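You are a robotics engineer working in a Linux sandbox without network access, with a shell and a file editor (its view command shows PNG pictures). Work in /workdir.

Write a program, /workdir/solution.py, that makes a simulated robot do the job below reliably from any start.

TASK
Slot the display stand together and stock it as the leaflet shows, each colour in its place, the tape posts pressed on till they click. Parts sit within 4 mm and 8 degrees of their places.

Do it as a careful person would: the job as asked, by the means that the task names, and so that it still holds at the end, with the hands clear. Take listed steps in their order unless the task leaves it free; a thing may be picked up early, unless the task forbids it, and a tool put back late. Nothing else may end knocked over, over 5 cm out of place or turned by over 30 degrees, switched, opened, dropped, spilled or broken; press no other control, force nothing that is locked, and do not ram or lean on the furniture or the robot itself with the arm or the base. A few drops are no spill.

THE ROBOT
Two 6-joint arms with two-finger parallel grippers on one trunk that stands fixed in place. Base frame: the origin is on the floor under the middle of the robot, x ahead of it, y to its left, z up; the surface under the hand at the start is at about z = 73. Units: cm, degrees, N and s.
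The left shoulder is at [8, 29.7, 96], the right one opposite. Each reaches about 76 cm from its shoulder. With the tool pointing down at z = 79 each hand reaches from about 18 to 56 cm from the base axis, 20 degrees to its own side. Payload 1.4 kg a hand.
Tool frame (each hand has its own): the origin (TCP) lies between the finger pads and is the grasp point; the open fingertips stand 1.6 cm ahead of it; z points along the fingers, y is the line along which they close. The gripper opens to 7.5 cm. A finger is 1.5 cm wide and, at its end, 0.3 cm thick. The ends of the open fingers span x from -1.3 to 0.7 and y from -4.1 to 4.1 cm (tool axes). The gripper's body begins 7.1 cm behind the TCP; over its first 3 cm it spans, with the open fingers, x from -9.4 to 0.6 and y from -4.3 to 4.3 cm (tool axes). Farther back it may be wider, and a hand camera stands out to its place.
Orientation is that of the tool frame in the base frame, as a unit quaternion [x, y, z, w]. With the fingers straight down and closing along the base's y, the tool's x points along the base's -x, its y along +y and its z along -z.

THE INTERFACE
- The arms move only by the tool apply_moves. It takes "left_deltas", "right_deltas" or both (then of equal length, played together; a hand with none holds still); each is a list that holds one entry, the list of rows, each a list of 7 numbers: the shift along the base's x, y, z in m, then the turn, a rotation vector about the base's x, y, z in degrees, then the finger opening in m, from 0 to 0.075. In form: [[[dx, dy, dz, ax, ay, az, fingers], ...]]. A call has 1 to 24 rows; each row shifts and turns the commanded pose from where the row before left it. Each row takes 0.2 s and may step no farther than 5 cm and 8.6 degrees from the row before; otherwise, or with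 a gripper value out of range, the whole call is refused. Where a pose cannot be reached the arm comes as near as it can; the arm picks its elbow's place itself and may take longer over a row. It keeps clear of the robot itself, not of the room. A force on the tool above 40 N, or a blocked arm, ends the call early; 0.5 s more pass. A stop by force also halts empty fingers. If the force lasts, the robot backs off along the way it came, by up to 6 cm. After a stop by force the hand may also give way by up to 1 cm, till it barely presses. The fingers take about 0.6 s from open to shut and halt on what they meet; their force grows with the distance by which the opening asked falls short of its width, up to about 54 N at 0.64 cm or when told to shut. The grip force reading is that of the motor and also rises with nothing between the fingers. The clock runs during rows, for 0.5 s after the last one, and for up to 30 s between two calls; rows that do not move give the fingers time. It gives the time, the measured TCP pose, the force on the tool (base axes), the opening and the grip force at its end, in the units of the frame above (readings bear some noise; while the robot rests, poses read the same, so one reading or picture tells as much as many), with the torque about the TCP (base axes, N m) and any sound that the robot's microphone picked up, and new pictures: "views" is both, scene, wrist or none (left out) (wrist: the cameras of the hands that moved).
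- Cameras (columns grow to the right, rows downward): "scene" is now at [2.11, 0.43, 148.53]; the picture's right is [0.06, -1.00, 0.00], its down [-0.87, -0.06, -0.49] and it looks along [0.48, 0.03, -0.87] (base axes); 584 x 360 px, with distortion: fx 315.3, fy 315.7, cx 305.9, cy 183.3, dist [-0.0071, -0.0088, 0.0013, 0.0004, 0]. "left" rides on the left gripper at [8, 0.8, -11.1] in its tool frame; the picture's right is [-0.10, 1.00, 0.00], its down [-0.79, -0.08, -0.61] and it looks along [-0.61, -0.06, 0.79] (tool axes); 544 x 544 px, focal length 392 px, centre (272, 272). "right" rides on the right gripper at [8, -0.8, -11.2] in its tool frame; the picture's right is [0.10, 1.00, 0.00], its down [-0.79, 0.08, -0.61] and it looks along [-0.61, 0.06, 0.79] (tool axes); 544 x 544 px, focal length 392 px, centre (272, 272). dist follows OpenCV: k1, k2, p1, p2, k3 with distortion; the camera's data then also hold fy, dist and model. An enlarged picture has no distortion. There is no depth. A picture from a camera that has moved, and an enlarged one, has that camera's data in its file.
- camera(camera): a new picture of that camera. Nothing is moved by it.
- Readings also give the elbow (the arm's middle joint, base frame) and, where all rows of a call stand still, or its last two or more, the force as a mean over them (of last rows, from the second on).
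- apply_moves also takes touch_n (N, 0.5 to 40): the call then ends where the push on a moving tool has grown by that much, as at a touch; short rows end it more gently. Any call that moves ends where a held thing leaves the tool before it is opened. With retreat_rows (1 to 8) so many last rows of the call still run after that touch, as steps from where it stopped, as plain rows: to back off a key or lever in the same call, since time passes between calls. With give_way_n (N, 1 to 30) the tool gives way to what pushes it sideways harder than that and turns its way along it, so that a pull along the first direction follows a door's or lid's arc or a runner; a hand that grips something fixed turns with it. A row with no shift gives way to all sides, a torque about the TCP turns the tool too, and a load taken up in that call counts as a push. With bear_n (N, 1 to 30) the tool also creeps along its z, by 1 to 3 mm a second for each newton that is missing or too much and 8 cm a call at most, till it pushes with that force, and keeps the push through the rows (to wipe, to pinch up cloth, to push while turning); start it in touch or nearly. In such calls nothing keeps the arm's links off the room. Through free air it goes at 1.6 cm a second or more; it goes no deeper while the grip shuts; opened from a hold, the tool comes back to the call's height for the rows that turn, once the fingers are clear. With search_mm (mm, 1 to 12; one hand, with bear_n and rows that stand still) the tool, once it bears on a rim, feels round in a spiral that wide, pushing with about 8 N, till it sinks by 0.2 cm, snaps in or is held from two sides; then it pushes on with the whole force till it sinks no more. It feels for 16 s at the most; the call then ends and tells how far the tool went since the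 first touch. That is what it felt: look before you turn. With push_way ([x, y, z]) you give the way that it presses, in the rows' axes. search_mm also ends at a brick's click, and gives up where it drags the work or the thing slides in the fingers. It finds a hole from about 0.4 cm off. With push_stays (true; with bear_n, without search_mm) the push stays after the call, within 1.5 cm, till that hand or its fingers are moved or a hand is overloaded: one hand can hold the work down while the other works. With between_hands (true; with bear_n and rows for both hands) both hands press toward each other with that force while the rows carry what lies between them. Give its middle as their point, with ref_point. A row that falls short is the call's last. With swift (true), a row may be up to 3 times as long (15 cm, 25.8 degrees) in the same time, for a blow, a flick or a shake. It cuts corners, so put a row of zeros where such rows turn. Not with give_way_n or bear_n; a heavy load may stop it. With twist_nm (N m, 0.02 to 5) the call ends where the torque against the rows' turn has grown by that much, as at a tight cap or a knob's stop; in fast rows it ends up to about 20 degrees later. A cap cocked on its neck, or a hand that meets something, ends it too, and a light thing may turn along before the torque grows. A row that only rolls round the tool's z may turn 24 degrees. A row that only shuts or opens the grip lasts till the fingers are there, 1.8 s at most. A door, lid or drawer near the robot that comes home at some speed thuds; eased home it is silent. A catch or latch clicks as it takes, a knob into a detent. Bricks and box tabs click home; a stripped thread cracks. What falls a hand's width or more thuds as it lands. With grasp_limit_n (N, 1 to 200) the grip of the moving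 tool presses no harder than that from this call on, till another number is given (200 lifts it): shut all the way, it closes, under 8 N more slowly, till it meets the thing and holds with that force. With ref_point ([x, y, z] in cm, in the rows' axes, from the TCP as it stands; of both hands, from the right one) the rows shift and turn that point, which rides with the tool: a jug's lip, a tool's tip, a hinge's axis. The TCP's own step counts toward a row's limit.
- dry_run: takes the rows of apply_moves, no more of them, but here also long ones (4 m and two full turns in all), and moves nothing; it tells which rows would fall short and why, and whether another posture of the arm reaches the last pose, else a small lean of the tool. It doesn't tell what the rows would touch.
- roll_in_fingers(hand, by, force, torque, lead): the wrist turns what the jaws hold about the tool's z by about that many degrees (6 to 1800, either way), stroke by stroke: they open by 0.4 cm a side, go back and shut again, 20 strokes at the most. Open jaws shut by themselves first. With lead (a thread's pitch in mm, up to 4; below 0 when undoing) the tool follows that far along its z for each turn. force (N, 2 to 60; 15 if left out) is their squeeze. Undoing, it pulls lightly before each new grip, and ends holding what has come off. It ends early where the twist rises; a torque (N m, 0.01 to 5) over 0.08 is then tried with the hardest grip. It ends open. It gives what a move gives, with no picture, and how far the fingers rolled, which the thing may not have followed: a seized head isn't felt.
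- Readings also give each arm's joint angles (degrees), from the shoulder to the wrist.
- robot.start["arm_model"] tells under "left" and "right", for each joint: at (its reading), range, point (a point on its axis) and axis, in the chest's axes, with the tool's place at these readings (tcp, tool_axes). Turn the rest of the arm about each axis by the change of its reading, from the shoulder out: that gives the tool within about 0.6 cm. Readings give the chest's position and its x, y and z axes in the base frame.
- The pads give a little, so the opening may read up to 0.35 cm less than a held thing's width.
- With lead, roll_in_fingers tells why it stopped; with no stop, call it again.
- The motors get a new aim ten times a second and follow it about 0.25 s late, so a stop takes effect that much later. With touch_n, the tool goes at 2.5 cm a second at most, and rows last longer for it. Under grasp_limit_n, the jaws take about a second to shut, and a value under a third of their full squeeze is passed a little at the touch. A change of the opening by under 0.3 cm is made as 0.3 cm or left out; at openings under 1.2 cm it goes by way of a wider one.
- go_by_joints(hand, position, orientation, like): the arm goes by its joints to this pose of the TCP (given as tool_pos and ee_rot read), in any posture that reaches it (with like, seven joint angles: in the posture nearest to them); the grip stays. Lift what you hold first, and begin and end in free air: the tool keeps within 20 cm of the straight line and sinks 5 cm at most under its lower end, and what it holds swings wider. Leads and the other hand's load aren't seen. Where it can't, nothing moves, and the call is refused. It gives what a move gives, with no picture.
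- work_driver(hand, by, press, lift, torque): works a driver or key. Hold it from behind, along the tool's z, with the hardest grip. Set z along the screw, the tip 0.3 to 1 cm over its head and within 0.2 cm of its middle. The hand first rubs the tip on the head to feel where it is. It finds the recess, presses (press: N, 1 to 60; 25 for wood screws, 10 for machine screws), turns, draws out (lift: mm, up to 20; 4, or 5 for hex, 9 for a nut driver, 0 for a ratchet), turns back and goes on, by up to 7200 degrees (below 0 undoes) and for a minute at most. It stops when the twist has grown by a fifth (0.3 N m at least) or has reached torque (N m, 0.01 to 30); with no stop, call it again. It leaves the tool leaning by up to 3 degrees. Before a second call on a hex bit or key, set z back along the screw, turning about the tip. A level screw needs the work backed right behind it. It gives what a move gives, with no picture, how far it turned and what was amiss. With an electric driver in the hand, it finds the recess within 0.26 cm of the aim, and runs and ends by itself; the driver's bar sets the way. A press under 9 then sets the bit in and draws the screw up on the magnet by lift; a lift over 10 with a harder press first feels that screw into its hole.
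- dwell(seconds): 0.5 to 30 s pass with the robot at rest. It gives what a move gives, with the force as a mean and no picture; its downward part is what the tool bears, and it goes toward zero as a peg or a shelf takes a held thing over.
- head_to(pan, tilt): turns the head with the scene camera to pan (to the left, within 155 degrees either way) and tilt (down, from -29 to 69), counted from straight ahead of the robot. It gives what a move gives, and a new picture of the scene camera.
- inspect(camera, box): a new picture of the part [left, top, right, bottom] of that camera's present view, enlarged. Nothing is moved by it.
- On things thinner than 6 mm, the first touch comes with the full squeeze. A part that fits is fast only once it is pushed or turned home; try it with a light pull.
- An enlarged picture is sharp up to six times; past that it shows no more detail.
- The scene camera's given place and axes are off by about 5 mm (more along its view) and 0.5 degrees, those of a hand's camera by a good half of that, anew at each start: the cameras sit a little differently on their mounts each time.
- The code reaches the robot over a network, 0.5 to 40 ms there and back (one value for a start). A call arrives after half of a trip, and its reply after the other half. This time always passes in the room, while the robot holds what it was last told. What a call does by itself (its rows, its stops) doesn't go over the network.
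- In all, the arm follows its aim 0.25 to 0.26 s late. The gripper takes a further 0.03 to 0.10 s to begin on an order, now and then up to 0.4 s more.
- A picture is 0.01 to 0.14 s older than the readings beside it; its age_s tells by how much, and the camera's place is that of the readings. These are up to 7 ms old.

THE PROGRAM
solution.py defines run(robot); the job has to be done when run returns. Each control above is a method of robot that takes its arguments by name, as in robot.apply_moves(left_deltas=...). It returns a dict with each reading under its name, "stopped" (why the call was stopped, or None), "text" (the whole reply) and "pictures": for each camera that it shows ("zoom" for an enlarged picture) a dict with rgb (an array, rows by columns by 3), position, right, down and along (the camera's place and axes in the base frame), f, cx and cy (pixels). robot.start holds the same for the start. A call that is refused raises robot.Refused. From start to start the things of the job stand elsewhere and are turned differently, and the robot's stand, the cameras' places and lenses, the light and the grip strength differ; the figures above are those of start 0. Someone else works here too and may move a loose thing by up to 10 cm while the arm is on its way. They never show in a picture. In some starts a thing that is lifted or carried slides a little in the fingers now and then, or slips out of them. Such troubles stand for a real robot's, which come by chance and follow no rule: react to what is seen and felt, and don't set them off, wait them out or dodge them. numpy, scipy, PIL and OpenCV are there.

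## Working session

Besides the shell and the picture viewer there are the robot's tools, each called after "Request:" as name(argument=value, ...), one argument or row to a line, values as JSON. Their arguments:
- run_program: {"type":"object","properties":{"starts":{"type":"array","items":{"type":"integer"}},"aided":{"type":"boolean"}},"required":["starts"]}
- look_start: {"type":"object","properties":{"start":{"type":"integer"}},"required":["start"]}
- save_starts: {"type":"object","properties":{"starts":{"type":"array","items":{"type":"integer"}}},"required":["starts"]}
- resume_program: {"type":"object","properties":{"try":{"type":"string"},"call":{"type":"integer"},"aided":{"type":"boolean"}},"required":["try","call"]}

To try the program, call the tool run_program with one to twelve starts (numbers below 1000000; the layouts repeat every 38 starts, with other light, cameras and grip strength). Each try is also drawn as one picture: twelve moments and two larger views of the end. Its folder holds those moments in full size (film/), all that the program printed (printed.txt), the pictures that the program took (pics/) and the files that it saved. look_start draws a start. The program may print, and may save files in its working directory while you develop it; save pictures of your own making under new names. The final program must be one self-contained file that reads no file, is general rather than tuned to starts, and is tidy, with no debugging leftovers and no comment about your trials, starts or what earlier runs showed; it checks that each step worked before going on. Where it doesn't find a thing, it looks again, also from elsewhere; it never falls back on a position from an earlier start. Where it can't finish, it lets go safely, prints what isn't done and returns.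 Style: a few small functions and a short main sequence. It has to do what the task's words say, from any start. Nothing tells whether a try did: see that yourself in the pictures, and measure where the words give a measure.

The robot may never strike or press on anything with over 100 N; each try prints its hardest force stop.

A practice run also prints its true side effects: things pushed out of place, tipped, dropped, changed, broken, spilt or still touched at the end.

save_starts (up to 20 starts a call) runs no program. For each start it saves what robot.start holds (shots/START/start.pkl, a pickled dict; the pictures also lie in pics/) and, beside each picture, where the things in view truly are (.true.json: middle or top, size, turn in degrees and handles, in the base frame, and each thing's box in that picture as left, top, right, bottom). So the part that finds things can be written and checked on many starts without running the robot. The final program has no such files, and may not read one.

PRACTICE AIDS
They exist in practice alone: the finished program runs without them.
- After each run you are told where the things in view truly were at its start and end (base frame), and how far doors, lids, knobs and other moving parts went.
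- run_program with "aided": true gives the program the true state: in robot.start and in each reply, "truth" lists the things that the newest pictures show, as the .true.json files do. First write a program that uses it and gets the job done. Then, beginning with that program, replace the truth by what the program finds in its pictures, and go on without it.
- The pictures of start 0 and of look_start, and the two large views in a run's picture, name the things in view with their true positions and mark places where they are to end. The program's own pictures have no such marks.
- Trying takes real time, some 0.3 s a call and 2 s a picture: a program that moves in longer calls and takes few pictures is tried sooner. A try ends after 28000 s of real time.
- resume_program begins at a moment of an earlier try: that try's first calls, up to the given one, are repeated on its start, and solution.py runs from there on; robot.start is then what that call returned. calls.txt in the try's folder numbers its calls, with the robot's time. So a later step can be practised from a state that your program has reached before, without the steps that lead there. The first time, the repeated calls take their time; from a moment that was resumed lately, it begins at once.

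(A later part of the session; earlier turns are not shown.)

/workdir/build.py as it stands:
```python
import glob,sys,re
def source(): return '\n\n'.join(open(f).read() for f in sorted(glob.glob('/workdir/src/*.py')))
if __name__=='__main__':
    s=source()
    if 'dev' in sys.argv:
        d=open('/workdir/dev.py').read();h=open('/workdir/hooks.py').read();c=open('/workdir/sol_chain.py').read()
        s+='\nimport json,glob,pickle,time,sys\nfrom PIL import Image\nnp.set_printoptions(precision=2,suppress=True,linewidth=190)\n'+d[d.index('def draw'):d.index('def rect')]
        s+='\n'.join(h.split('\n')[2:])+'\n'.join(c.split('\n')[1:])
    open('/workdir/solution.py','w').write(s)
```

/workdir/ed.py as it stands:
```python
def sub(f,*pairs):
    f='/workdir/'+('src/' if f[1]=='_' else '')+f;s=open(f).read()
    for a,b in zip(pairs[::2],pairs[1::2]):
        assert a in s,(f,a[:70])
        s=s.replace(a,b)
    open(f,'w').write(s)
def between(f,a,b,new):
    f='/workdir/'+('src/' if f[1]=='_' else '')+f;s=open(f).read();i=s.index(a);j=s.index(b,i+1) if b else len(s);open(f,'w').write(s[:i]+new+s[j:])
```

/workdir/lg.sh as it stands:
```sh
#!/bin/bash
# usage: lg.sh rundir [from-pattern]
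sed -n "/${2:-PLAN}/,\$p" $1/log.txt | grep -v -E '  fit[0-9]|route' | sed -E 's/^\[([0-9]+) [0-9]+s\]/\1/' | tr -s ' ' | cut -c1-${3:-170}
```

Request:
resume_program(
  try="047_start26",
  call=1032,
)

```text
start 26: the program ran to its end; ended at 1968 s after 113 calls; force stops 0; side effects: none; picture: runs/049_start26/film.png
truly, at the start (base frame, cm): stand base middle [56.5, -5.5, 73.9], turned -90.0 degrees; stepped side middle [62.4, 25.4, 83.5], turned -95.0 degrees; stepped side middle [61.9, 20.5, 83.5], turned -95.0 degrees; header sign middle [60.9, 15.5, 76.4], turned -5.0 degrees; stand shelf middle [56.2, -31.0, 73.5], turned 0.0 degrees; stand shelf middle [56.2, -39.0, 73.5], turned 0.0 degrees; stand shelf middle [56.2, -23.0, 74.0], turned 0.0 degrees; washi tape roll middle [39.4, -23.4, 73.7], turned -12.0 degrees; flower stamp middle [42.0, -1.7, 74.2], turned -136.0 degrees; washi tape roll middle [40.6, -35.0, 73.7], turned -170.0 degrees; flower stamp middle [36.2, 25.0, 74.2], turned -41.0 degrees; washi tape roll middle [40.5, -12.5, 73.7], turned -122.0 degrees; flower stamp middle [37.1, 9.8, 74.2], turned 137.0 degrees; glitter jar middle [34.7, 16.6, 74.9], turned 47.0 degrees; glitter jar middle [45.9, 19.2, 74.9], turned -112.0 degrees; glitter jar middle [35.1, -4.8, 74.9], turned 87.0 degrees
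truly, at the end (base frame, cm): stand base middle [41.1, -5.7, 73.9], turned -91.0 degrees; stepped side middle [41.9, 3.8, 83.5], turned -91.0 degrees; stepped side middle [41.5, -15.2, 83.5], turned -91.0 degrees; header sign middle [49.6, -5.8, 92.5], turned -91.0 degrees; stand shelf middle [35.1, -5.6, 78.0], turned 89.0 degrees; stand shelf middle [40.5, -5.6, 81.5], turned 89.0 degrees; stand shelf middle [45.8, -5.8, 85.5], turned 89.0 degrees; washi tape roll middle [45.9, -0.2, 86.2], turned -28.0 degrees; flower stamp middle [35.3, 0.1, 79.1], turned -1.0 degrees; washi tape roll middle [45.8, -5.8, 86.2], turned -140.0 degrees; flower stamp middle [35.2, -5.6, 79.1], turned -90.0 degrees; washi tape roll middle [45.6, -11.4, 86.2], turned 56.0 degrees; flower stamp middle [35.1, -11.1, 79.1], turned 178.0 degrees; glitter jar middle [40.6, 1.0, 83.3], turned 148.0 degrees; glitter jar middle [40.6, -3.4, 83.3], turned -23.0 degrees; glitter jar middle [40.5, -7.9, 83.3], turned -19.0 degrees
```

```bash
cd /workdir; ./lg.sh runs/049_start26 "mount header" 160 | grep -v "< aim [0-9]"
```

```text
1032 > mount header
1032 > pick header
1038 < reach 1 [ 0.05 0.02 0.06 -0.12 -0.26 -0.2 ]
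1041 < reach 3 [-0.06 -0.09 -0.01 -0.05 0.01 0.01]
1043 < pick left worth 0.83 lean 60 width 0.5
1043 > fit_in left
1052 < gauge 3 #3 m0.82 [[-0.01, 0.63, 5.68], [0.14, 0.65, 5.68]] rot [ 0. -0.4 0.5] slid [ 0.1 -0.4 0. ] right side[-0. -0.1 -0.1] left side[-0. -0.1 -0.1]
1058 < gauge 3 #4 m0.80 [[0.01, -0.31, 4.16], [-0.13, -0.28, 4.28]] rot [-0.4 -0.2 -0.5] slid [ 0.1 -0.4 0.1] right side[-0. -0.2 -0.1] left side[-0. -0.2 0.1]
1068 < gauge 3 #5 m0.83 [[-0.04, 0.01, 1.89], [0.04, 0.03, 1.78]] rot [ 0.3 2.2 -0. ] slid [ 0.1 -0.4 0.4] right side[-0. -0.2 -0.2] left side[-0. -0.1 0. ]
1070 < aim nudge [ 0.12 -0.06 -0.22 -0.32 0.25 -0.01] w 1.01
1071 < aim nudge [ 0.03 0.14 0.38 -0.52 -0.53 0.03] w 1.01
1074 < gauge 3 #6 m0.83 [[0.03, 0.0, 0.01], [0.15, 0.02, -0.02]] rot [ 0.1 -0.3 0.1] slid [2.1 0.9 0.9] right side[-0. -0.1 -0.1] left side[ 0. -0.1 0.1]
1082 look 3s stock 0.12
1082 > press_home header
1091 < reach 3 [-0.01 -0.05 0.15 -0.02 -0.12 -0.09]
1098 look 3s stock 0.12
1098 > press_home pink shelf
1104 < reach 1 [ 0.1 -0.11 -0.02 -0.16 -0.25 -0.15]
1111 look 3s stock 0.12
1112 look 1s stock 0.20
1112 > search
1145 look 1s stock 0.11
1145 []
```

```bash
cd /workdir && rm -f RESUME STOP DO PATCH && python3 - <<'EOF'
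from ed import *
between('a_geom.py','\n\ndef tilt_of','','')
EOF
grep -n "tilt_of\|wrap(" hooks.py dev.py fake.py | head -3; tail -5 src/a_geom.py; python3 build.py dev; cp -r src bak/src_050
```

```text
    return np.degrees(np.arctan2(T[1, 0], T[0, 0]))


def level_pose(T, z):
    return pose([*T[:2, 3], z], rot(Z, yaw_of(T)))
```

Request:
run_program(
  starts=[39,40,41,46,52,57,59,65,68,70],
)

```text
start 39: the program ran to its end; ended at 1909 s after 1106 calls; force stops 0; side effects: none; picture: runs/050_start39/film.png
truly, at the start (base frame, cm): stand base middle [55.6, -5.3, 73.9], turned -90.0 degrees; stepped side middle [65.2, 22.9, 83.5], turned -85.0 degrees; stepped side middle [65.6, 17.9, 83.5], turned -85.0 degrees; header sign middle [65.5, 12.9, 76.4], turned 5.0 degrees; stand shelf middle [54.6, -32.3, 73.5], turned 0.0 degrees; stand shelf middle [50.4, -41.0, 73.5], turned 4.0 degrees; stand shelf middle [55.9, -22.3, 74.0], turned 0.0 degrees; washi tape roll middle [38.2, -21.7, 73.7], turned -176.0 degrees; flower stamp middle [40.2, 5.0, 74.2], turned -65.0 degrees; washi tape roll middle [41.0, -15.5, 73.7], turned -91.0 degrees; flower stamp middle [48.6, 10.8, 74.2], turned 95.0 degrees; washi tape roll middle [32.9, -43.4, 73.7], turned -168.0 degrees; flower stamp middle [40.7, 10.3, 74.2], turned -77.0 degrees; glitter jar middle [46.2, 16.2, 74.9], turned 23.0 degrees; glitter jar middle [40.9, -8.2, 74.9], turned 82.0 degrees; glitter jar middle [35.5, 13.1, 74.9], turned -120.0 degrees
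truly, at the end (base frame, cm): stand base middle [42.0, -6.6, 73.9], turned -87.0 degrees; stepped side middle [42.0, 3.0, 83.5], turned -87.0 degrees; stepped side middle [43.1, -16.0, 83.5], turned -87.0 degrees; header sign middle [50.4, -6.1, 92.5], turned -87.0 degrees; stand shelf middle [36.1, -6.9, 78.0], turned 93.0 degrees; stand shelf middle [41.4, -6.6, 81.5], turned 93.0 degrees; stand shelf middle [46.6, -6.3, 85.5], turned 93.0 degrees; washi tape roll middle [46.3, -0.8, 86.2], turned 156.0 degrees; flower stamp middle [35.8, -1.3, 79.1], turned 3.0 degrees; washi tape roll middle [46.7, -6.3, 86.2], turned -28.0 degrees; flower stamp middle [36.1, -6.9, 79.1], turned 93.0 degrees; washi tape roll middle [46.9, -11.9, 86.2], turned -134.0 degrees; flower stamp middle [36.4, -12.5, 79.1], turned 2.0 degrees; glitter jar middle [41.0, 0.0, 83.3], turned 86.0 degrees; glitter jar middle [41.3, -4.4, 83.3], turned 128.0 degrees; glitter jar middle [41.5, -8.8, 83.3], turned -178.0 degrees
The stand is assembled and stocked.

start 40: the program ran to its end; ended at 1917 s after 1109 calls; force stops 0; side effects: none; picture: runs/050_start40/film.png
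truly, at the start (base frame, cm): stand base middle [56.0, -4.9, 73.9], turned -92.0 degrees; stepped side middle [58.6, 25.0, 83.5], turned -94.0 degrees; stepped side middle [58.2, 20.0, 83.5], turned -94.0 degrees; header sign middle [57.3, 15.0, 76.4], turned -4.0 degrees; stand shelf middle [56.2, -31.0, 73.5], turned 0.0 degrees; stand shelf middle [56.0, -39.9, 73.5], turned 6.0 degrees; stand shelf middle [56.1, -23.3, 74.0], turned -1.0 degrees; washi tape roll middle [36.1, -40.2, 73.7], turned -138.0 degrees; flower stamp middle [41.9, -6.4, 74.2], turned -140.0 degrees; washi tape roll middle [33.3, -32.7, 73.7], turned 147.0 degrees; flower stamp middle [41.9, 28.7, 74.2], turned -83.0 degrees; washi tape roll middle [33.7, -15.9, 73.7], turned 138.0 degrees; flower stamp middle [35.5, -7.5, 74.2], turned 176.0 degrees; glitter jar middle [41.4, 12.1, 74.9], turned 27.0 degrees; glitter jar middle [34.8, 19.4, 74.9], turned 18.0 degrees; glitter jar middle [41.7, 22.3, 74.9], turned -140.0 degrees
truly, at the end (base frame, cm): stand base middle [41.9, -7.0, 73.9], turned -91.0 degrees; stepped side middle [42.6, 2.5, 83.5], turned -91.0 degrees; stepped side middle [42.3, -16.5, 83.5], turned -91.0 degrees; header sign middle [50.4, -7.1, 92.5], turned -91.0 degrees; stand shelf middle [35.9, -6.9, 78.0], turned 89.0 degrees; stand shelf middle [41.2, -6.9, 81.5], turned 89.0 degrees; stand shelf middle [46.5, -7.0, 85.5], turned 89.0 degrees; washi tape roll middle [46.7, -1.5, 86.2], turned -121.0 degrees; flower stamp middle [36.0, -1.2, 79.1], turned -91.0 degrees; washi tape roll middle [46.6, -7.1, 86.2], turned 130.0 degrees; flower stamp middle [35.8, -6.8, 79.1], turned -91.0 degrees; washi tape roll middle [46.5, -12.7, 86.2], turned 168.0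 degrees; flower stamp middle [35.8, -12.5, 79.1], turned 89.0 degrees; glitter jar middle [41.3, -0.3, 83.3], turned 101.0 degrees; glitter jar middle [41.3, -4.7, 83.3], turned -12.0 degrees; glitter jar middle [41.2, -9.1, 83.3], turned -68.0 degrees
The stand is assembled and stocked.

start 41: the program ran to its end; ended at 1842 s after 1043 calls; force stops 0; side effects: none; picture: runs/050_start41/film.png
truly, at the start (base frame, cm): stand base middle [51.5, 9.5, 73.9], turned -90.0 degrees; stepped side middle [61.0, 37.7, 83.5], turned -73.0 degrees; stepped side middle [62.5, 33.0, 83.5], turned -73.0 degrees; header sign middle [63.4, 28.0, 76.4], turned 17.0 degrees; stand shelf middle [50.3, -15.7, 73.5], turned 1.0 degrees; stand shelf middle [51.2, -24.0, 73.5], turned 0.0 degrees; stand shelf middle [48.5, -7.1, 74.0], turned -1.0 degrees; washi tape roll middle [32.9, 10.9, 73.7], turned -102.0 degrees; flower stamp middle [44.2, 25.0, 74.2], turned -15.0 degrees; washi tape roll middle [29.1, -29.1, 73.7], turned -43.0 degrees; flower stamp middle [35.7, 28.9, 74.2], turned 163.0 degrees; washi tape roll middle [27.9, -1.4, 73.7], turned -119.0 degrees; flower stamp middle [46.5, 32.5, 74.2], turned -148.0 degrees; glitter jar middle [36.6, 23.4, 74.9], turned 114.0 degrees; glitter jar middle [47.7, 38.5, 74.9], turned 96.0 degrees; glitter jar middle [31.3, 23.3, 74.9], turned 73.0 degrees
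truly, at the end (base frame, cm): stand base middle [36.8, 8.9, 73.9], turned -90.0 degrees; stepped side middle [37.5, 18.4, 83.5], turned -90.0 degrees; stepped side middle [37.3, -0.6, 83.5], turned -90.0 degrees; header sign middle [45.3, 8.8, 92.5], turned -91.0 degrees; stand shelf middle [30.8, 9.0, 78.0], turned 90.0 degrees; stand shelf middle [36.2, 8.9, 81.5], turned 90.0 degrees; stand shelf middle [41.5, 8.9, 85.5], turned 90.0 degrees; washi tape roll middle [41.5, 14.5, 86.2], turned -88.0 degrees; flower stamp middle [30.9, 14.6, 79.1], turned -1.0 degrees; washi tape roll middle [41.5, 8.9, 86.2], turned -58.0 degrees; flower stamp middle [30.8, 8.9, 79.1], turned 90.0 degrees; washi tape roll middle [41.4, 3.3, 86.2], turned -74.0 degrees; flower stamp middle [30.8, 3.4, 79.1], turned -90.0 degrees; glitter jar middle [36.3, 15.5, 83.3], turned -156.0 degrees; glitter jar middle [36.3, 11.1, 83.3], turned 51.0 degrees; glitter jar middle [36.2, 6.7, 83.3], turned -180.0 degrees
The stand is assembled and stocked.

start 46: the program ran to its end; ended at 1501 s after 866 calls; force stops 0; side effects: none; picture: runs/050_start46/film.png
truly, at the start (base frame, cm): stand base middle [46.3, 10.9, 73.9], turned -89.0 degrees; stepped side middle [54.6, 38.2, 83.5], turned -89.0 degrees; stepped side middle [54.6, 33.2, 83.5], turned -89.0 degrees; header sign middle [54.2, 28.2, 76.4], turned 1.0 degrees; stand shelf middle [44.8, -17.6, 73.5], turned -5.0 degrees; stand shelf middle [43.9, -27.3, 73.5], turned -8.0 degrees; stand shelf middle [45.2, -5.9, 74.0], turned 3.0 degrees; washi tape roll middle [28.5, -14.9, 73.7], turned -100.0 degrees; flower stamp middle [28.7, 36.7, 74.2], turned -94.0 degrees; washi tape roll middle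 [26.3, -22.8, 73.7], turned 8.0 degrees; flower stamp middle [25.9, 19.8, 74.2], turned 10.0 degrees; washi tape roll middle [28.4, -6.6, 73.7], turned -13.0 degrees; flower stamp middle [22.3, 14.5, 74.2], turned -16.0 degrees; glitter jar middle [36.8, 31.8, 74.9], turned 83.0 degrees; glitter jar middle [27.6, 4.5, 74.9], turned 10.0 degrees; glitter jar middle [31.0, 31.2, 74.9], turned 157.0 degrees
truly, at the end (base frame, cm): stand base middle [36.7, 12.2, 73.9], turned -92.0 degrees; stepped side middle [37.7, 21.7, 83.5], turned -92.0 degrees; stepped side middle [36.9, 2.7, 83.5], turned -92.0 degrees; header sign middle [54.2, 28.2, 76.4], turned 1.0 degrees; stand shelf middle [30.8, 12.5, 78.0], turned 88.0 degrees; stand shelf middle [36.0, 12.2, 81.5], turned 88.0 degrees; stand shelf middle [41.4, 12.0, 85.5], turned -92.0 degrees; washi tape roll middle [41.6, 17.6, 86.2], turned 3.0 degrees; flower stamp middle [28.7, 36.7, 74.2], turned -94.0 degrees; washi tape roll middle [41.4, 12.0, 86.2], turned 37.0 degrees; flower stamp middle [25.7, 42.0, 74.2], turned -179.0 degrees; washi tape roll middle [41.2, 6.5, 86.2], turned -16.0 degrees; flower stamp middle [52.7, -12.0, 74.2], turned 180.0 degrees; glitter jar middle [36.3, 18.8, 83.3], turned 156.0 degrees; glitter jar middle [21.6, -31.8, 74.9], turned 24.0 degrees; glitter jar middle [31.0, 31.2, 74.9], turned 157.0 degrees
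Stopped: out of reach
Not done: gold jar, green jar, blue jar, orange stamp, black stamp, teal stamp, header

start 52: the program ran to its end; ended at 574 s after 297 calls; force stops 0; side effects: none; picture: runs/050_start52/film.png
truly, at the start (base frame, cm): stand base middle [59.7, -3.7, 73.9], turned -84.0 degrees; stepped side middle [68.9, 25.4, 83.5], turned -91.0 degrees; stepped side middle [68.8, 20.4, 83.5], turned -91.0 degrees; header sign middle [68.1, 15.4, 76.4], turned -1.0 degrees; stand shelf middle [61.0, -32.1, 73.5], turned 1.0 degrees; stand shelf middle [57.9, -42.8, 73.5], turned 6.0 degrees; stand shelf middle [59.8, -23.4, 74.0], turned 3.0 degrees; washi tape roll middle [43.3, -27.1, 73.7], turned -63.0 degrees; flower stamp middle [51.3, 13.2, 74.2], turned -102.0 degrees; washi tape roll middle [41.2, -42.4, 73.7], turned 17.0 degrees; flower stamp middle [54.7, 21.4, 74.2], turned -103.0 degrees; washi tape roll middle [38.0, -12.6, 73.7], turned 105.0 degrees; flower stamp middle [48.3, 21.4, 74.2], turned 165.0 degrees; glitter jar middle [40.6, 26.3, 74.9], turned -70.0 degrees; glitter jar middle [38.6, -3.8, 74.9], turned -30.0 degrees; glitter jar middle [37.1, 19.8, 74.9], turned 67.0 degrees
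truly, at the end (base frame, cm): stand base middle [59.7, -3.7, 73.9], turned -84.0 degrees; stepped side middle [68.9, 25.4, 83.5], turned -91.0 degrees; stepped side middle [68.8, 20.4, 83.5], turned -91.0 degrees; header sign middle [68.1, 15.4, 76.4], turned -1.0 degrees; stand shelf middle [61.0, -32.1, 73.5], turned 1.0 degrees; stand shelf middle [57.9, -42.8, 73.5], turned 6.0 degrees; stand shelf middle [59.8, -23.4, 74.0], turned 3.0 degrees; washi tape roll middle [45.6, 15.0, 73.7], turned -72.0 degrees; flower stamp middle [51.3, 13.2, 74.2], turned -102.0 degrees; washi tape roll middle [41.2, -42.4, 73.7], turned 17.0 degrees; flower stamp middle [50.9, 27.7, 74.2], turned -86.0 degrees; washi tape roll middle [47.9, 21.4, 73.7], turned 80.0 degrees; flower stamp middle [40.5, 12.0, 74.2], turned 94.0 degrees; glitter jar middle [40.6, 26.3, 74.9], turned -70.0 degrees; glitter jar middle [38.4, -37.6, 74.9], turned -40.0 degrees; glitter jar middle [37.1, 19.8, 74.9], turned 67.0 degrees
Stopped: the hand is held up
Not done: right side, left side, white shelf, pink shelf, yellow shelf, left post, middle post, right post, teal roll, pink roll, purple roll, red jar, gold jar, green jar, blue jar, orange stamp, black stamp, teal stamp, header

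start 57: the program ran to its end; ended at 1736 s after 1020 calls; force stops 0; side effects: none; picture: runs/050_start57/film.png
truly, at the start (base frame, cm): stand base middle [46.5, -0.5, 73.9], turned -90.0 degrees; stepped side middle [47.9, 29.7, 83.5], turned -85.0 degrees; stepped side middle [48.3, 24.7, 83.5], turned -85.0 degrees; header sign middle [48.2, 19.7, 76.4], turned 5.0 degrees; stand shelf middle [46.2, -26.0, 73.5], turned 0.0 degrees; stand shelf middle [46.2, -34.0, 73.5], turned 0.0 degrees; stand shelf middle [46.2, -18.0, 74.0], turned 0.0 degrees; washi tape roll middle [24.2, -23.8, 73.7], turned -100.0 degrees; flower stamp middle [32.2, 3.6, 74.2], turned -119.0 degrees; washi tape roll middle [28.7, -33.7, 73.7], turned -59.0 degrees; flower stamp middle [25.1, 2.8, 74.2], turned 69.0 degrees; washi tape roll middle [31.8, -2.7, 73.7], turned 168.0 degrees; flower stamp middle [30.0, 18.6, 74.2], turned 79.0 degrees; glitter jar middle [28.3, -11.3, 74.9], turned 34.0 degrees; glitter jar middle [34.4, 30.5, 74.9], turned 14.0 degrees; glitter jar middle [24.2, 9.6, 74.9], turned 33.0 degrees
truly, at the end (base frame, cm): stand base middle [42.4, -0.7, 73.9], turned -89.0 degrees; stepped side middle [42.7, 8.8, 83.5], turned -89.0 degrees; stepped side middle [43.2, -10.2, 83.5], turned -89.0 degrees; header sign middle [50.9, -0.5, 92.5], turned -89.0 degrees; stand shelf middle [36.4, -0.9, 78.0], turned 91.0 degrees; stand shelf middle [41.7, -0.8, 81.5], turned 91.0 degrees; stand shelf middle [47.0, -0.6, 85.5], turned 91.0 degrees; washi tape roll middle [46.9, 5.0, 86.2], turned -25.0 degrees; flower stamp middle [36.4, 4.7, 79.1], turned 1.0 degrees; washi tape roll middle [47.0, -0.6, 86.2], turned 106.0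 degrees; flower stamp middle [36.5, -0.8, 79.1], turned -178.0 degrees; washi tape roll middle [47.2, -6.2, 86.2], turned 51.0 degrees; flower stamp middle [36.6, -6.4, 79.1], turned 1.0 degrees; glitter jar middle [41.6, 5.9, 83.3], turned 95.0 degrees; glitter jar middle [41.7, 1.5, 83.3], turned 104.0 degrees; glitter jar middle [41.9, -3.0, 83.3], turned -86.0 degrees
The stand is assembled and stocked.

start 59: the program ran to its end; ended at 1775 s after 1045 calls; force stops 0; side effects: none; picture: runs/050_start59/film.png
truly, at the start (base frame, cm): stand base middle [44.0, 3.2, 73.9], turned -89.0 degrees; stepped side middle [44.1, 35.9, 83.5], turned -87.0 degrees; stepped side middle [44.4, 30.9, 83.5], turned -87.0 degrees; header sign middle [44.1, 25.9, 76.4], turned 3.0 degrees; stand shelf middle [43.5, -20.5, 73.5], turned -1.0 degrees; stand shelf middle [46.2, -29.0, 73.5], turned 0.0 degrees; stand shelf middle [46.2, -13.0, 74.0], turned 0.0 degrees; washi tape roll middle [30.6, -32.9, 73.7], turned 178.0 degrees; flower stamp middle [25.6, 21.2, 74.2], turned -51.0 degrees; washi tape roll middle [25.2, -21.2, 73.7], turned -166.0 degrees; flower stamp middle [31.0, 36.8, 74.2], turned -75.0 degrees; washi tape roll middle [26.6, 4.4, 73.7], turned 125.0 degrees; flower stamp middle [24.5, 31.2, 74.2], turned -172.0 degrees; glitter jar middle [59.2, 12.3, 74.9], turned 173.0 degrees; glitter jar middle [36.6, 19.4, 74.9], turned 166.0 degrees; glitter jar middle [23.2, 39.0, 74.9], turned 132.0 degrees
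truly, at the end (base frame, cm): stand base middle [42.4, 5.1, 73.9], turned -80.0 degrees; stepped side middle [41.3, 14.6, 83.5], turned -80.0 degrees; stepped side middle [44.7, -4.1, 83.5], turned -80.0 degrees; header sign middle [50.7, 6.7, 92.5], turned -80.0 degrees; stand shelf middle [36.5, 4.1, 78.0], turned 100.0 degrees; stand shelf middle [41.8, 5.1, 81.5], turned 100.0 degrees; stand shelf middle [46.9, 6.0, 85.5], turned -80.0 degrees; washi tape roll middle [46.0, 11.5, 86.2], turned -51.0 degrees; flower stamp middle [35.6, 9.6, 79.1], turned -170.0 degrees; washi tape roll middle [46.9, 6.0, 86.2], turned -155.0 degrees; flower stamp middle [36.6, 4.0, 79.1], turned -169.0 degrees; washi tape roll middle [47.9, 0.5, 86.2], turned -179.0 degrees; flower stamp middle [37.6, -1.4, 79.1], turned 100.0 degrees; glitter jar middle [40.6, 11.6, 83.3], turned -100.0 degrees; glitter jar middle [41.4, 7.2, 83.3], turned 130.0 degrees; glitter jar middle [42.2, 2.9, 83.3], turned 52.0 degrees
The stand is assembled and stocked.

start 65: the program ran to its end; ended at 1630 s after 944 calls; force stops 0; side effects: none; picture: runs/050_start65/film.png
truly, at the start (base frame, cm): stand base middle [44.6, 8.8, 73.9], turned -89.0 degrees; stepped side middle [53.0, 37.8, 83.5], turned -110.0 degrees; stepped side middle [51.3, 33.1, 83.5], turned -110.0 degrees; header sign middle [49.1, 28.6, 76.4], turned -20.0 degrees; stand shelf middle [46.2, -16.0, 73.5], turned 0.0 degrees; stand shelf middle [45.8, -24.8, 73.5], turned 6.0 degrees; stand shelf middle [46.2, -8.0, 74.0], turned 0.0 degrees; washi tape roll middle [30.4, -16.8, 73.7], turned 179.0 degrees; flower stamp middle [28.2, 12.3, 74.2], turned -168.0 degrees; washi tape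 roll middle [23.2, -15.1, 73.7], turned -49.0 degrees; flower stamp middle [28.5, 27.4, 74.2], turned -51.0 degrees; washi tape roll middle [29.0, -6.9, 73.7], turned 5.0 degrees; flower stamp middle [30.4, 34.0, 74.2], turned -6.0 degrees; glitter jar middle [26.7, 0.2, 74.9], turned -175.0 degrees; glitter jar middle [24.9, 5.6, 74.9], turned -114.0 degrees; glitter jar middle [34.1, 24.5, 74.9], turned 49.0 degrees
truly, at the end (base frame, cm): stand base middle [43.7, 9.7, 73.9], turned -85.0 degrees; stepped side middle [43.4, 19.2, 83.5], turned -85.0 degrees; stepped side middle [45.2, 0.3, 83.5], turned -85.0 degrees; header sign middle [52.2, 10.6, 92.5], turned -85.0 degrees; stand shelf middle [37.8, 9.2, 78.0], turned 95.0 degrees; stand shelf middle [43.1, 9.7, 81.5], turned 96.0 degrees; stand shelf middle [48.3, 10.2, 85.5], turned -84.0 degrees; washi tape roll middle [47.9, 15.8, 86.2], turned -116.0 degrees; flower stamp middle [37.2, 14.8, 79.1], turned -84.0 degrees; washi tape roll middle [48.3, 10.2, 86.2], turned 19.0 degrees; flower stamp middle [37.8, 9.2, 79.1], turned 7.0 degrees; washi tape roll middle [48.9, 4.6, 86.2], turned 85.0 degrees; flower stamp middle [38.3, 3.6, 79.1], turned -84.0 degrees; glitter jar middle [42.4, 16.3, 83.3], turned -50.0 degrees; glitter jar middle [42.9, 11.9, 83.3], turned 27.0 degrees; glitter jar middle [43.3, 7.5, 83.3], turned -21.0 degrees
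The stand is assembled and stocked.

start 68: the program ran to its end; ended at 1977 s after 1132 calls; force stops 0; side effects: none; picture: runs/050_start68/film.png
truly, at the start (base frame, cm): stand base middle [51.5, -10.5, 73.9], turned -90.0 degrees; stepped side middle [54.4, 17.6, 83.5], turned -75.0 degrees; stepped side middle [55.7, 12.8, 83.5], turned -75.0 degrees; header sign middle [56.5, 7.8, 76.4], turned 15.0 degrees; stand shelf middle [51.2, -36.0, 73.5], turned 0.0 degrees; stand shelf middle [51.1, -42.9, 73.5], turned 2.0 degrees; stand shelf middle [50.4, -27.8, 74.0], turned -4.0 degrees; washi tape roll middle [30.8, -38.5, 73.7], turned -11.0 degrees; flower stamp middle [37.6, -6.7, 74.2], turned -173.0 degrees; washi tape roll middle [35.3, -47.6, 73.7], turned -168.0 degrees; flower stamp middle [30.8, -5.8, 74.2], turned -168.0 degrees; washi tape roll middle [33.0, -28.8, 73.7], turned -25.0 degrees; flower stamp middle [39.8, 6.9, 74.2], turned 109.0 degrees; glitter jar middle [28.8, 5.3, 74.9], turned -98.0 degrees; glitter jar middle [33.6, 18.5, 74.9], turned 92.0 degrees; glitter jar middle [30.2, -11.6, 74.9], turned 79.0 degrees
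truly, at the end (base frame, cm): stand base middle [38.2, -9.0, 73.9], turned -93.0 degrees; stepped side middle [39.3, 0.5, 83.5], turned -93.0 degrees; stepped side middle [38.2, -18.4, 83.5], turned -93.0 degrees; header sign middle [46.6, -9.4, 92.5], turned -93.0 degrees; stand shelf middle [32.2, -8.6, 78.0], turned 87.0 degrees; stand shelf middle [37.5, -8.9, 81.5], turned 87.0 degrees; stand shelf middle [42.8, -9.2, 85.5], turned 87.0 degrees; washi tape roll middle [43.1, -3.6, 86.2], turned 165.0 degrees; flower stamp middle [32.5, -3.0, 79.1], turned -94.0 degrees; washi tape roll middle [42.8, -9.2, 86.2], turned -125.0 degrees; flower stamp middle [32.2, -8.6, 79.1], turned 86.0 degrees; washi tape roll middle [42.5, -14.8, 86.2], turned 136.0 degrees; flower stamp middle [31.9, -14.2, 79.1], turned 177.0 degrees; glitter jar middle [37.9, -2.4, 83.3], turned 139.0 degrees; glitter jar middle [37.7, -6.6, 83.3], turned 53.0 degrees; glitter jar middle [37.5, -11.1, 83.3], turned -164.0 degrees
The stand is assembled and stocked.

start 70: the program ran to its end; ended at 1906 s after 1118 calls; force stops 0; side effects: none; picture: runs/050_start70/film.png
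truly, at the start (base frame, cm): stand base middle [56.5, -5.5, 73.9], turned -90.0 degrees; stepped side middle [58.0, 23.2, 83.5], turned -70.0 degrees; stepped side middle [59.8, 18.5, 83.5], turned -70.0 degrees; header sign middle [61.0, 13.6, 76.4], turned 20.0 degrees; stand shelf middle [56.2, -31.0, 73.5], turned 0.0 degrees; stand shelf middle [55.9, -40.9, 73.5], turned -11.0 degrees; stand shelf middle [56.0, -22.6, 74.0], turned -2.0 degrees; washi tape roll middle [40.3, -20.6, 73.7], turned -77.0 degrees; flower stamp middle [32.5, 6.4, 74.2], turned -111.0 degrees; washi tape roll middle [38.6, -44.3, 73.7], turned 69.0 degrees; flower stamp middle [37.8, 19.7, 74.2], turned -109.0 degrees; washi tape roll middle [37.2, -13.0, 73.7], turned -61.0 degrees; flower stamp middle [42.8, 25.2, 74.2], turned -16.0 degrees; glitter jar middle [38.7, 11.7, 74.9], turned -158.0 degrees; glitter jar middle [40.7, 5.7, 74.9], turned -73.0 degrees; glitter jar middle [36.6, -6.5, 74.9], turned -138.0 degrees
truly, at the end (base frame, cm): stand base middle [41.2, -6.6, 73.9], turned -85.0 degrees; stepped side middle [41.0, 2.9, 83.5], turned -85.0 degrees; stepped side middle [42.6, -16.1, 83.5], turned -85.0 degrees; header sign middle [49.7, -5.9, 92.5], turned -85.0 degrees; stand shelf middle [35.3, -7.1, 78.0], turned 95.0 degrees; stand shelf middle [40.6, -6.7, 81.5], turned 95.0 degrees; stand shelf middle [45.8, -6.3, 85.5], turned 95.0 degrees; washi tape roll middle [45.4, -0.7, 86.2], turned -102.0 degrees; flower stamp middle [34.9, -1.6, 79.1], turned 6.0 degrees; washi tape roll middle [45.8, -6.3, 86.2], turned 104.0 degrees; flower stamp middle [35.3, -7.1, 79.1], turned -84.0 degrees; washi tape roll middle [46.3, -11.9, 86.2], turned 95.0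 degrees; flower stamp middle [35.9, -12.7, 79.1], turned 5.0 degrees; glitter jar middle [40.0, -0.1, 83.3], turned 178.0 degrees; glitter jar middle [40.5, -4.5, 83.3], turned 112.0 degrees; glitter jar middle [40.8, -8.9, 83.3], turned -72.0 degrees
The stand is assembled and stocked.
```

```bash
cd /workdir; python3 st.py 050 | cut -c1-260; ./lg.sh runs/050_start52 "set_aside" 150 | tail -50
```

```text
start39 1106 calls 1268s: aside6 draw@178 risi lesi@255:1/4 whsh pish yesh lepo mipo ripo tero piro puro reja goja grja blja orst blst test he@1062:2/0
start40 1109 calls 1221s: aside6 draw@179 risi lesi whsh pish 
   366 ! mount the pink shelf isn't where it was
   377 look 9s pink shelf [-1.2 5.1 -2.8] stock 0.00
   pish yesh lepo mipo ripo tero piro puro reja goja grja blja orst blst test he@1044:3/0
start41 1043 calls 1223s: aside5 draw@147 aside5 draw@170 risi lesi whsh pish yesh lepo mipo ripo tero piro puro reja goja grja blja orst blst test he@996:2/0
start46 866 calls 1019s: aside5 draw@150 
   167 ! draw_base out of reach
   risi lesi whsh pish yesh lepo 
   437 ! mount the left post isn't where it was
   450 look 9s left post [ 5.1 4.6 -0.1] stock 0.00
   lepo mipo ripo tero piro puro reja goja 
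   789 ! mount out of reach
   goja 
   807 ! mount out of reach
   goja 
   823 ! mount out of reach
   goja 
   840 ! mount out of reach
   goja 
   857 ! mount out of reach
  
start52 297 calls 503s: 
   161 look 11s left post [-1.2 -2.8 -5. ] stock 0.00
   219 ! set_aside the hand is held up
   237 ! set_aside the hand is held up
   254 ! set_aside the hand is held up
   272 ! set_aside the hand is held up
   290 ! set_aside the hand is held up
  
start57 1020 calls 1154s: aside2 draw@91 risi lesi whsh pish yesh lepo mipo ripo tero piro puro reja goja grja blja orst blst test he@962:3/0
start59 1045 calls 1195s: 
   45 ! set_aside the blue jar isn't where it was
   61 look 11s blue jar [2.2 5. 0. ] stock 0.00
   aside3 draw@112 risi lesi whsh pish yesh lepo 
   460 STOP stopped in row 5 (right hand): the arm was blocked
   mipo ripo tero piro puro reja goja grja blja orst blst test he@1000:2/0
start65 944 calls 1096s: aside1 draw@62 risi lesi whsh pish yesh lepo mipo 
   430 STOP stopped in row 5 (right hand): the arm was blocked
   433 STOP stopped in row 5 (right hand): the arm was blocked
   ripo tero piro puro reja goja grja blja orst blst test he@899:2/0
start68 1132 calls 1280s: aside7 draw@203 risi 
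   302 ! mount out of reach
   risi lesi whsh pish yesh lepo mipo ripo tero piro puro reja goja grja blja orst blst test he@1084:2/0
start70 1118 calls 1249s: aside7 draw@198 risi lesi whsh pish yesh@428:1/4 lepo mipo ripo tero piro puro reja goja grja blja orst blst test he@1072:2/0
128 > pick teal stamp
134 < reach 2 [ 0.02 0.06 0.12 0.04 -0.09 0.34]
135 < reach 1 [-0.15 0.01 -0.06 -0.17 0.12 0.09]
137 < pick left worth 1.04 lean 10 width 2.89
141 < reach 1 [-0.17 -0.06 -0.21 -0.09 0.32 -0.24]
161 look 11s left post [-1.2 -2.8 -5. ] stock 0.00
161 > set_aside gold jar
161 > pick gold jar
167 < reach 2 [ 0.12 0.11 0.12 0.28 -0.16 -0.07]
168 < reach 1 [ 0.01 -0.11 -0.16 -0.08 0.01 -0.08]
170 < pick right worth 0.96 lean 10 width 2.67
174 < reach 1 [-0.04 0.04 -0.02 0.1 0.1 -0.17]
184 look 6s stock 0.00
184 > set_aside purple roll
184 > pick purple roll
189 < reach 1 [ 0.01 0.11 -0.06 0.16 0.16 0.07]
191 < reach 2 [-0.02 -0.1 0.08 -0.09 -0.02 0.02]
193 < pick left worth -0.01 lean 15 width 4.1
197 < reach 1 [ 0.02 -0.16 0.03 -0.14 -0.23 -0.32]
208 look 6s stock 0.00
208 > set_aside green jar
208 > pick green jar
219 ! pick Trouble the hand is held up
219 ! set_aside Trouble the hand is held up
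219 > back_off
226 look 5s stock 0.00
226 > set_aside green jar
226 > pick green jar
237 ! pick Trouble the hand is held up
237 ! set_aside Trouble the hand is held up
237 > back_off
243 look 7s stock 0.00
243 > set_aside green jar
243 > pick green jar
254 ! pick Trouble the hand is held up
254 ! set_aside Trouble the hand is held up
254 > back_off
261 look 5s stock 0.00
261 > set_aside green jar
261 > pick green jar
272 ! pick Trouble the hand is held up
272 ! set_aside Trouble the hand is held up
272 > back_off
279 look 6s stock 0.00
279 > set_aside green jar
279 > pick green jar
290 ! pick Trouble the hand is held up
290 ! set_aside Trouble the hand is held up
290 > back_off
297 look 7s stock 0.00
```

```bash
cd /workdir && sed -n '/^\[208 /,/^\[226 /p' runs/050_start52/log.txt | cut -c1-200; awk '/^21[0-9] apply/,/^$/' runs/050_start52/text.txt | grep -E "^21[0-9] |(left|right)_(tool|joint|wrist)|reach|note" | cut -c1-90 | grep -v right_ | head -50; ls runs/050_start52/fit | tail -12
```

```text
[208 325s]   fit38 refit_stand 0.2s m=1.00 m0=1.00 n=974 [-0. -0.  0.  0.  0. -0.]
[208 327s] look 6s stock 0.00
[208 328s] > set_aside green jar
[208 342s] > pick green jar
[209 345s]   route left [[37.0, 20.0, 84.0], [37.0, 20.0, 80.0]] 0.4s
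[212 348s]   fit39 sight 0.2s m=0.86 m0=0.93 n=1349 [-0.03  0.15 -0.05  0.3   0.2   0.32]
[212 348s]   fit40 look_at 0.0s m=0.86 m0=0.86 n=128 [ 0.03 -0.01 -0.    0.    0.    0.  ]
[219 350s] ! pick Trouble the hand is held up
[219 350s] ! set_aside Trouble the hand is held up
[219 350s] > back_off
[220 351s]   route left [[38.0, 20.0, 85.0], [15.0, 54.0, 98.0]] 0.2s
[226 355s]   fit41 refit_stand 0.1s m=1.00 m0=1.00 n=974 [-0. -0.  0.  0.  0. -0.]
210 apply_moves {'left_deltas': [[[0.0009, -0.0014, -0.0113, -1.5392, 0.8188, 0.378, 0.042
left_tool_pos: [35.16, 19.34, 83.96]
left_wrist_force: [2.0, 2.3, 3.7]
left_joint angles: [27.8, -3.4, 0.0, 153.8, -13.5, 109.0, 17.1]
211 apply_moves {'left_deltas': [[[-0.0051, 0.0041, -0.0079, 0.9385, 1.7362, -1.0727, 0.04
left_tool_pos: [36.28, 18.94, 80.91]
left_wrist_force: [-0.6, -2.1, 4.3]
left_joint angles: [27.5, 7.3, 0.0, 155.6, -27.9, 108.8, 17.0]
212 camera {'camera': 'left'} 
213 apply_moves {'left_deltas': [[[0.0024, -0.0006, 0.0107, -0.4579, -1.5144, 0.9937, 0.04
left_tool_pos: [36.5, 18.85, 81.33]
left_wrist_force: [4.8, -3.4, -3.5]
left_joint angles: [27.5, 6.6, 0.0, 155.6, -28.2, 109.0, 17.0]
214 apply_moves {'left_deltas': [[[-0.0076, 0.0036, -0.0133, 1.3315, 2.673, -0.0715, 0.042
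left_tool_pos: [36.32, 18.91, 80.92]
left_wrist_force: [0.4, -0.9, 2.6]
left_joint angles: [27.5, 7.3, 0.0, 155.7, -28.2, 109.0, 17.1]
215 apply_moves {'left_deltas': [[[0.0052, -0.0033, 0.0111, -1.1567, -1.9408, -0.0431, 0.0
left_tool_pos: [36.31, 19.04, 81.15]
left_wrist_force: [2.6, -1.4, -3.7]
left_joint angles: [27.6, 6.6, 0.0, 155.7, -27.5, 109.5, 17.1]
216 apply_moves {'left_deltas': [[[-0.0004, -0.0044, -0.0063, -0.7536, 0.5518, -0.9106, 0.
left_tool_pos: [36.19, 19.09, 80.81]
left_wrist_force: [-2.7, -0.7, 2.8]
left_joint angles: [27.4, 7.3, 0.0, 155.7, -27.8, 109.1, 17.0]
217 apply_moves {'left_deltas': [[[0.0042, -0.0008, 0.0099, -0.0478, -1.9223, 0.4734, 0.04
left_tool_pos: [36.4, 18.95, 81.16]
left_wrist_force: [3.8, -1.9, -2.7]
left_joint angles: [27.6, 6.8, 0.0, 155.7, -28.1, 109.4, 17.0]
218 apply_moves {'left_deltas': [[[-0.01, 0.0035, -0.0141, 0.9247, 3.5514, -0.4747, 0.0427
left_tool_pos: [36.35, 19.05, 81.05]
left_wrist_force: [-0.4, -1.4, 3.4]
left_joint angles: [27.4, 7.0, 0.0, 155.8, -28.2, 109.1, 17.0]
219 apply_moves {'left_deltas': [[[0.0021, -0.0022, 0.0056, 0.2431, -1.2832, -0.0136, 0.04
left_tool_pos: [36.27, 18.86, 81.03]
left_wrist_force: [0.6, -0.2, 0.5]
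left_joint angles: [27.8, 7.0, 0.0, 155.8, -28.1, 109.2, 17.1]
left_tool_pos: [35.99, 19.13, 84.86]
left_wrist_force: [-0.5, 0.7, -4.4]
left_joint angles: [27.7, -4.0, 0.0, 152.8, -13.8, 109.3, 17.0]
left_tool_pos: [35.9, 19.15, 86.33]
left_wrist_force: [0.2, 0.8, -3.6]
left_joint angles: [27.6, -7.5, 0.0, 151.3, -8.8, 109.3, 17.0]
left_tool_pos: [12.55, 54.92, 98.1]
left_wrist_force: [1.1, -4.8, -2.3]
left_joint angles: [-74.4, -4.8, 0.0, 108.1, 64.6, 89.4, -7.6]
left_tool_pos: [12.56, 54.95, 98.16]
left_wrist_force: [-0.2, 0.3, 0.7]
left_joint angles: [-74.5, -4.8, 0.0, 107.9, 64.7, 89.2, -7.7]
left_tool_pos: [35.16, 19.63, 83.95]
042.jpg
043.jpg
044.jpg
045.jpg
046.jpg
047.jpg
048.jpg
049.jpg
050.jpg
051.jpg
052.jpg
053.jpg
```

```bash
cd /workdir && sed -n '/^\[7[67][0-9] /,/^\[807 /p' runs/050_start46/log.txt | cut -c1-200 | head -40; awk '/^78[5-9] apply/,/^$/' runs/050_start46/text.txt | cut -c1-400 | grep -v -E "elbow|moment|chest|head" | tail -32; grep -B12 "out of reach" runs/050_start68/text.txt | cut -c1-300 | head -30
```

```text
[761 908s]   fit127 gauge 0.7s m=0.93 m0=0.88 n=916 [ 0.1  -0.27 -0.33  0.13 -0.12 -0.22] [0. 0. 0. 0. 0. 0.] [0. 0. 0. 0. 0. 0.] [ 0.05  0.03  0.08  0.42 -0.05 -0.19] [ 0.05  0.04 -0.01  0.4   0.04 -
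[761 908s] < gauge 2 #127 m0.93 [[0.05, -0.14, 0.91]] rot [ 0.7  0.5 -1.1] slid [ 0.  -0.1  1.1] pink shelf[-0.   0.4  0.1]
[764 911s] < aim 3 [[0.12, -0.04, 0.98]]
[767 913s]   fit128 gauge 1.0s m=0.94 m0=0.85 n=806 [ 0.09 -0.22 -0.37 -0.27 -0.1   0.01] [0. 0. 0. 0. 0. 0.] [0. 0. 0. 0. 0. 0.] [ 0.04  0.01  0.04 -0.17  0.04 -0.06] [ 0.08  0.05  0.    0.12 -0.19  
[767 913s] < gauge 2 #128 m0.94 [[-0.08, 0.02, 0.23]] rot [-0.1  1.4  0.1] slid [-0.  -0.1  1.4] pink shelf[ 0.   0.1 -0. ]
[768 915s] < bear_down 1 F=0.0 [[-0.12, 0.03, -0.02]]
[770 916s]   fit129 gauge 0.9s m=0.93 m0=0.81 n=811 [ 0.07 -0.21 -0.39 -0.28 -0.07 -0.01] [0. 0. 0. 0. 0. 0.] [0. 0. 0. 0. 0. 0.] [ 0.04  0.03  0.07  0.01 -0.06 -0.05] [ 0.07  0.06  0.02  0.11 -0.16 -
[770 916s] < gauge 2 #129 m0.93 [[-0.1, 0.02, 0.03]] rot [-0.1  1.8  0. ] slid [-0.  -0.1  1.6] pink shelf[0.  0.1 0.1]
[770 916s]   route right [[15.0, -54.0, 98.0]] 0.1s
[775 926s]   route left [[26.0, 35.0, 95.0], [15.0, 54.0, 98.0]] 0.3s
[781 931s]   fit130 refit_stand 2.2s m=0.88 m0=0.94 n=5036 [ 0.  0.  0.  0.  0. -0.] [-0.    0.02  0.01  0.02 -0.06 -0.07] [ 0.01  0.02  0.01 -0.16 -0.02 -0.02] [ 0.06  0.04  0.05  0.05 -0.36  0.06] [
[781 932s] look 6s stock 0.09
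[781 932s] > mount gold jar
[781 933s] > pick gold jar
[782 935s]   route left [[28.0, -17.0, 98.0], [23.0, -31.0, 80.0]] 1.3s
[786 939s]   fit131 sight 0.1s m=0.79 m0=0.00 n=127 [ 0.   -0.11  0.31  0.21 -0.1   0.  ]
[786 939s]   fit132 look_at 0.0s m=0.79 m0=0.79 n=127 [0. 0. 0. 0. 0. 0.]
[788 939s] < reach 2 [ 0.05 -0.03 -0.03 -0.22 -0.15  0.05]
[789 940s] ! pick Trouble out of reach
[789 940s] ! mount Trouble out of reach
[789 940s] > back_off
[791 941s]   route left [[31.0, -4.0, 102.0], [15.0, 54.0, 98.0]] 0.3s
[798 947s]   fit133 refit_stand 1.6s m=0.88 m0=0.93 n=5104 [-0. -0.  0.  0.  0. -0.] [ 0.    0.02  0.01  0.01 -0.06 -0.07] [ 0.    0.02  0.01 -0.16 -0.01 -0.02] [ 0.06  0.05  0.05  0.06 -0.36  0.06] [
[798 949s] look 8s stock 0.09
[798 949s] > mount gold jar
[798 949s] > pick gold jar
[799 951s]   route left [[20.0, -13.0, 99.0], [24.0, -22.0, 93.0], [23.0, -31.0, 80.0]] 1.3s
[804 956s]   fit134 sight 0.1s m=0.87 m0=0.00 n=127 [ 0.   -0.2   0.35  0.34 -0.28  0.  ]
[804 956s]   fit135 look_at 0.0s m=0.87 m0=0.87 n=127 [-0. -0.  0.  0.  0.  0.]
[806 957s] < reach 2 [-0.09  0.11 -0.26  0.37  0.03 -0.02]
[807 957s] ! pick Trouble out of reach
left_finger_force: 0.0
left_joint angles: [-57.7, -4.7, 0.0, 107.9, 60.0, 84.8, -6.2]
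right_tool_pos: [14.55, -53.32, 98.94]
right_ee_rot: [0.569, 0.818, -0.06, 0.063]
right_wrist_force: [0.5, -0.4, -0.6]
right_grip_width: 6.51
right_finger_force: 0.1
right_joint angles: [-68.8, -4.7, 0.0, 106.1, 68.7, 91.6, 0.6]
left joints allow a turn about the tool's z of: [120.0, -130.0]
862 apply_moves {'left_deltas': [[[-0.0197, 0.0071, 0.0005, -0.4599, 0.8021, 4.8465, 0.0427], [-0.0199, 0.0054, 0.0005, -0.5053, 0.7731, 4.8407, 0.0427], [-0.02, 0.0038, 0.0006, -0.549, 0.7417, 4.8348, 0.0427], [-0.0199, 0.0022, 0.0006, -0.5908, 0.708, 4.8286, 0.0427], [0.0, 0.0, 0.0, 0.0, 0.0, 0.0, 0.0427]]]} 
 clock: 1500.9
left_tool_pos: [13.54, 54.91, 98.54]
left_ee_rot: [-0.569, 0.813, 0.059, 0.108]
left_wrist_force: [2.6, 5.1, 1.9]
left_grip_width: 4.28
left_finger_force: 0.0
left_joint angles: [-74.1, -5.8, 0.0, 108.1, 63.8, 87.5, -3.9]
right_tool_pos: [14.55, -53.32, 98.94]
right_ee_rot: [0.569, 0.818, -0.06, 0.063]
right_wrist_force: [0.2, -0.9, -0.7]
right_grip_width: 6.51
right_finger_force: 0.0
right_joint angles: [-68.8, -4.7, 0.0, 106.1, 68.8, 91.6, 0.6]
left joints allow a turn about the tool's z of: [120.0, -130.0]
863 inspect {'camera': 'scene', 'box': [147, 144, 341, 264]} 
 2.98 times; it has an f, cx and cy of its own
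864 inspect {'camera': 'scene', 'box': [147, 163, 341, 283]} 
 2.98 times; it has an f, cx and cy of its own
865 inspect {'camera': 'scene', 'box': [236, 144, 430, 264]} 
 2.99 times; it has an f, cx and cy of its own
866 inspect {'camera': 'scene', 'box': [236, 163, 430, 283]} 
 2.99 times; it has an f, cx and cy of its own
chest axes: [[1.0, 0.0, 0.0], [0.0, 1.0, 0.0], [0.0, 0.0, 1.0]]
head pan, tilt: [-0.1, 56.1]
302 apply_moves {'left_deltas': [[[-0.0009, -0.0016, 0.0249, -1.2549, -0.831, 0.4716, 0.036], [-0.0039, 0.0004, 0.003, -0.0053, 0.0093, -0.0012, 0.036], [-0.0039, 0.0004, 0.0031, -0.0053, 0.009, -0.0019, 0.036], [-0.0039, 0.0004, 0.0031, -0.0052, 0.0091, -0.002, 0.036], [-0.0039, 0.0004, 0.0031, -0.
 clock: 550.0
left_tool_pos: [32.79, -19.12, 82.99]
left_ee_rot: [-0.003, 0.873, -0.046, 0.486]
left_wrist_force: [4.2, -9.8, -1.9]
left_moment: [-0.07, 0.07, -0.1]
left_grip_width: 3.63
left_finger_force: 0.0
left_joint angles: [72.5, 52.6, 0.0, 75.4, 19.9, 141.9, 57.0]
left_elbow: [12.9, 8.11, 112.01]
left hand out of reach, approached as far as the arm can: row 11 (row 11: the arm would meet the robot's body; short by 0.6 cm and 0.0 degrees)
```

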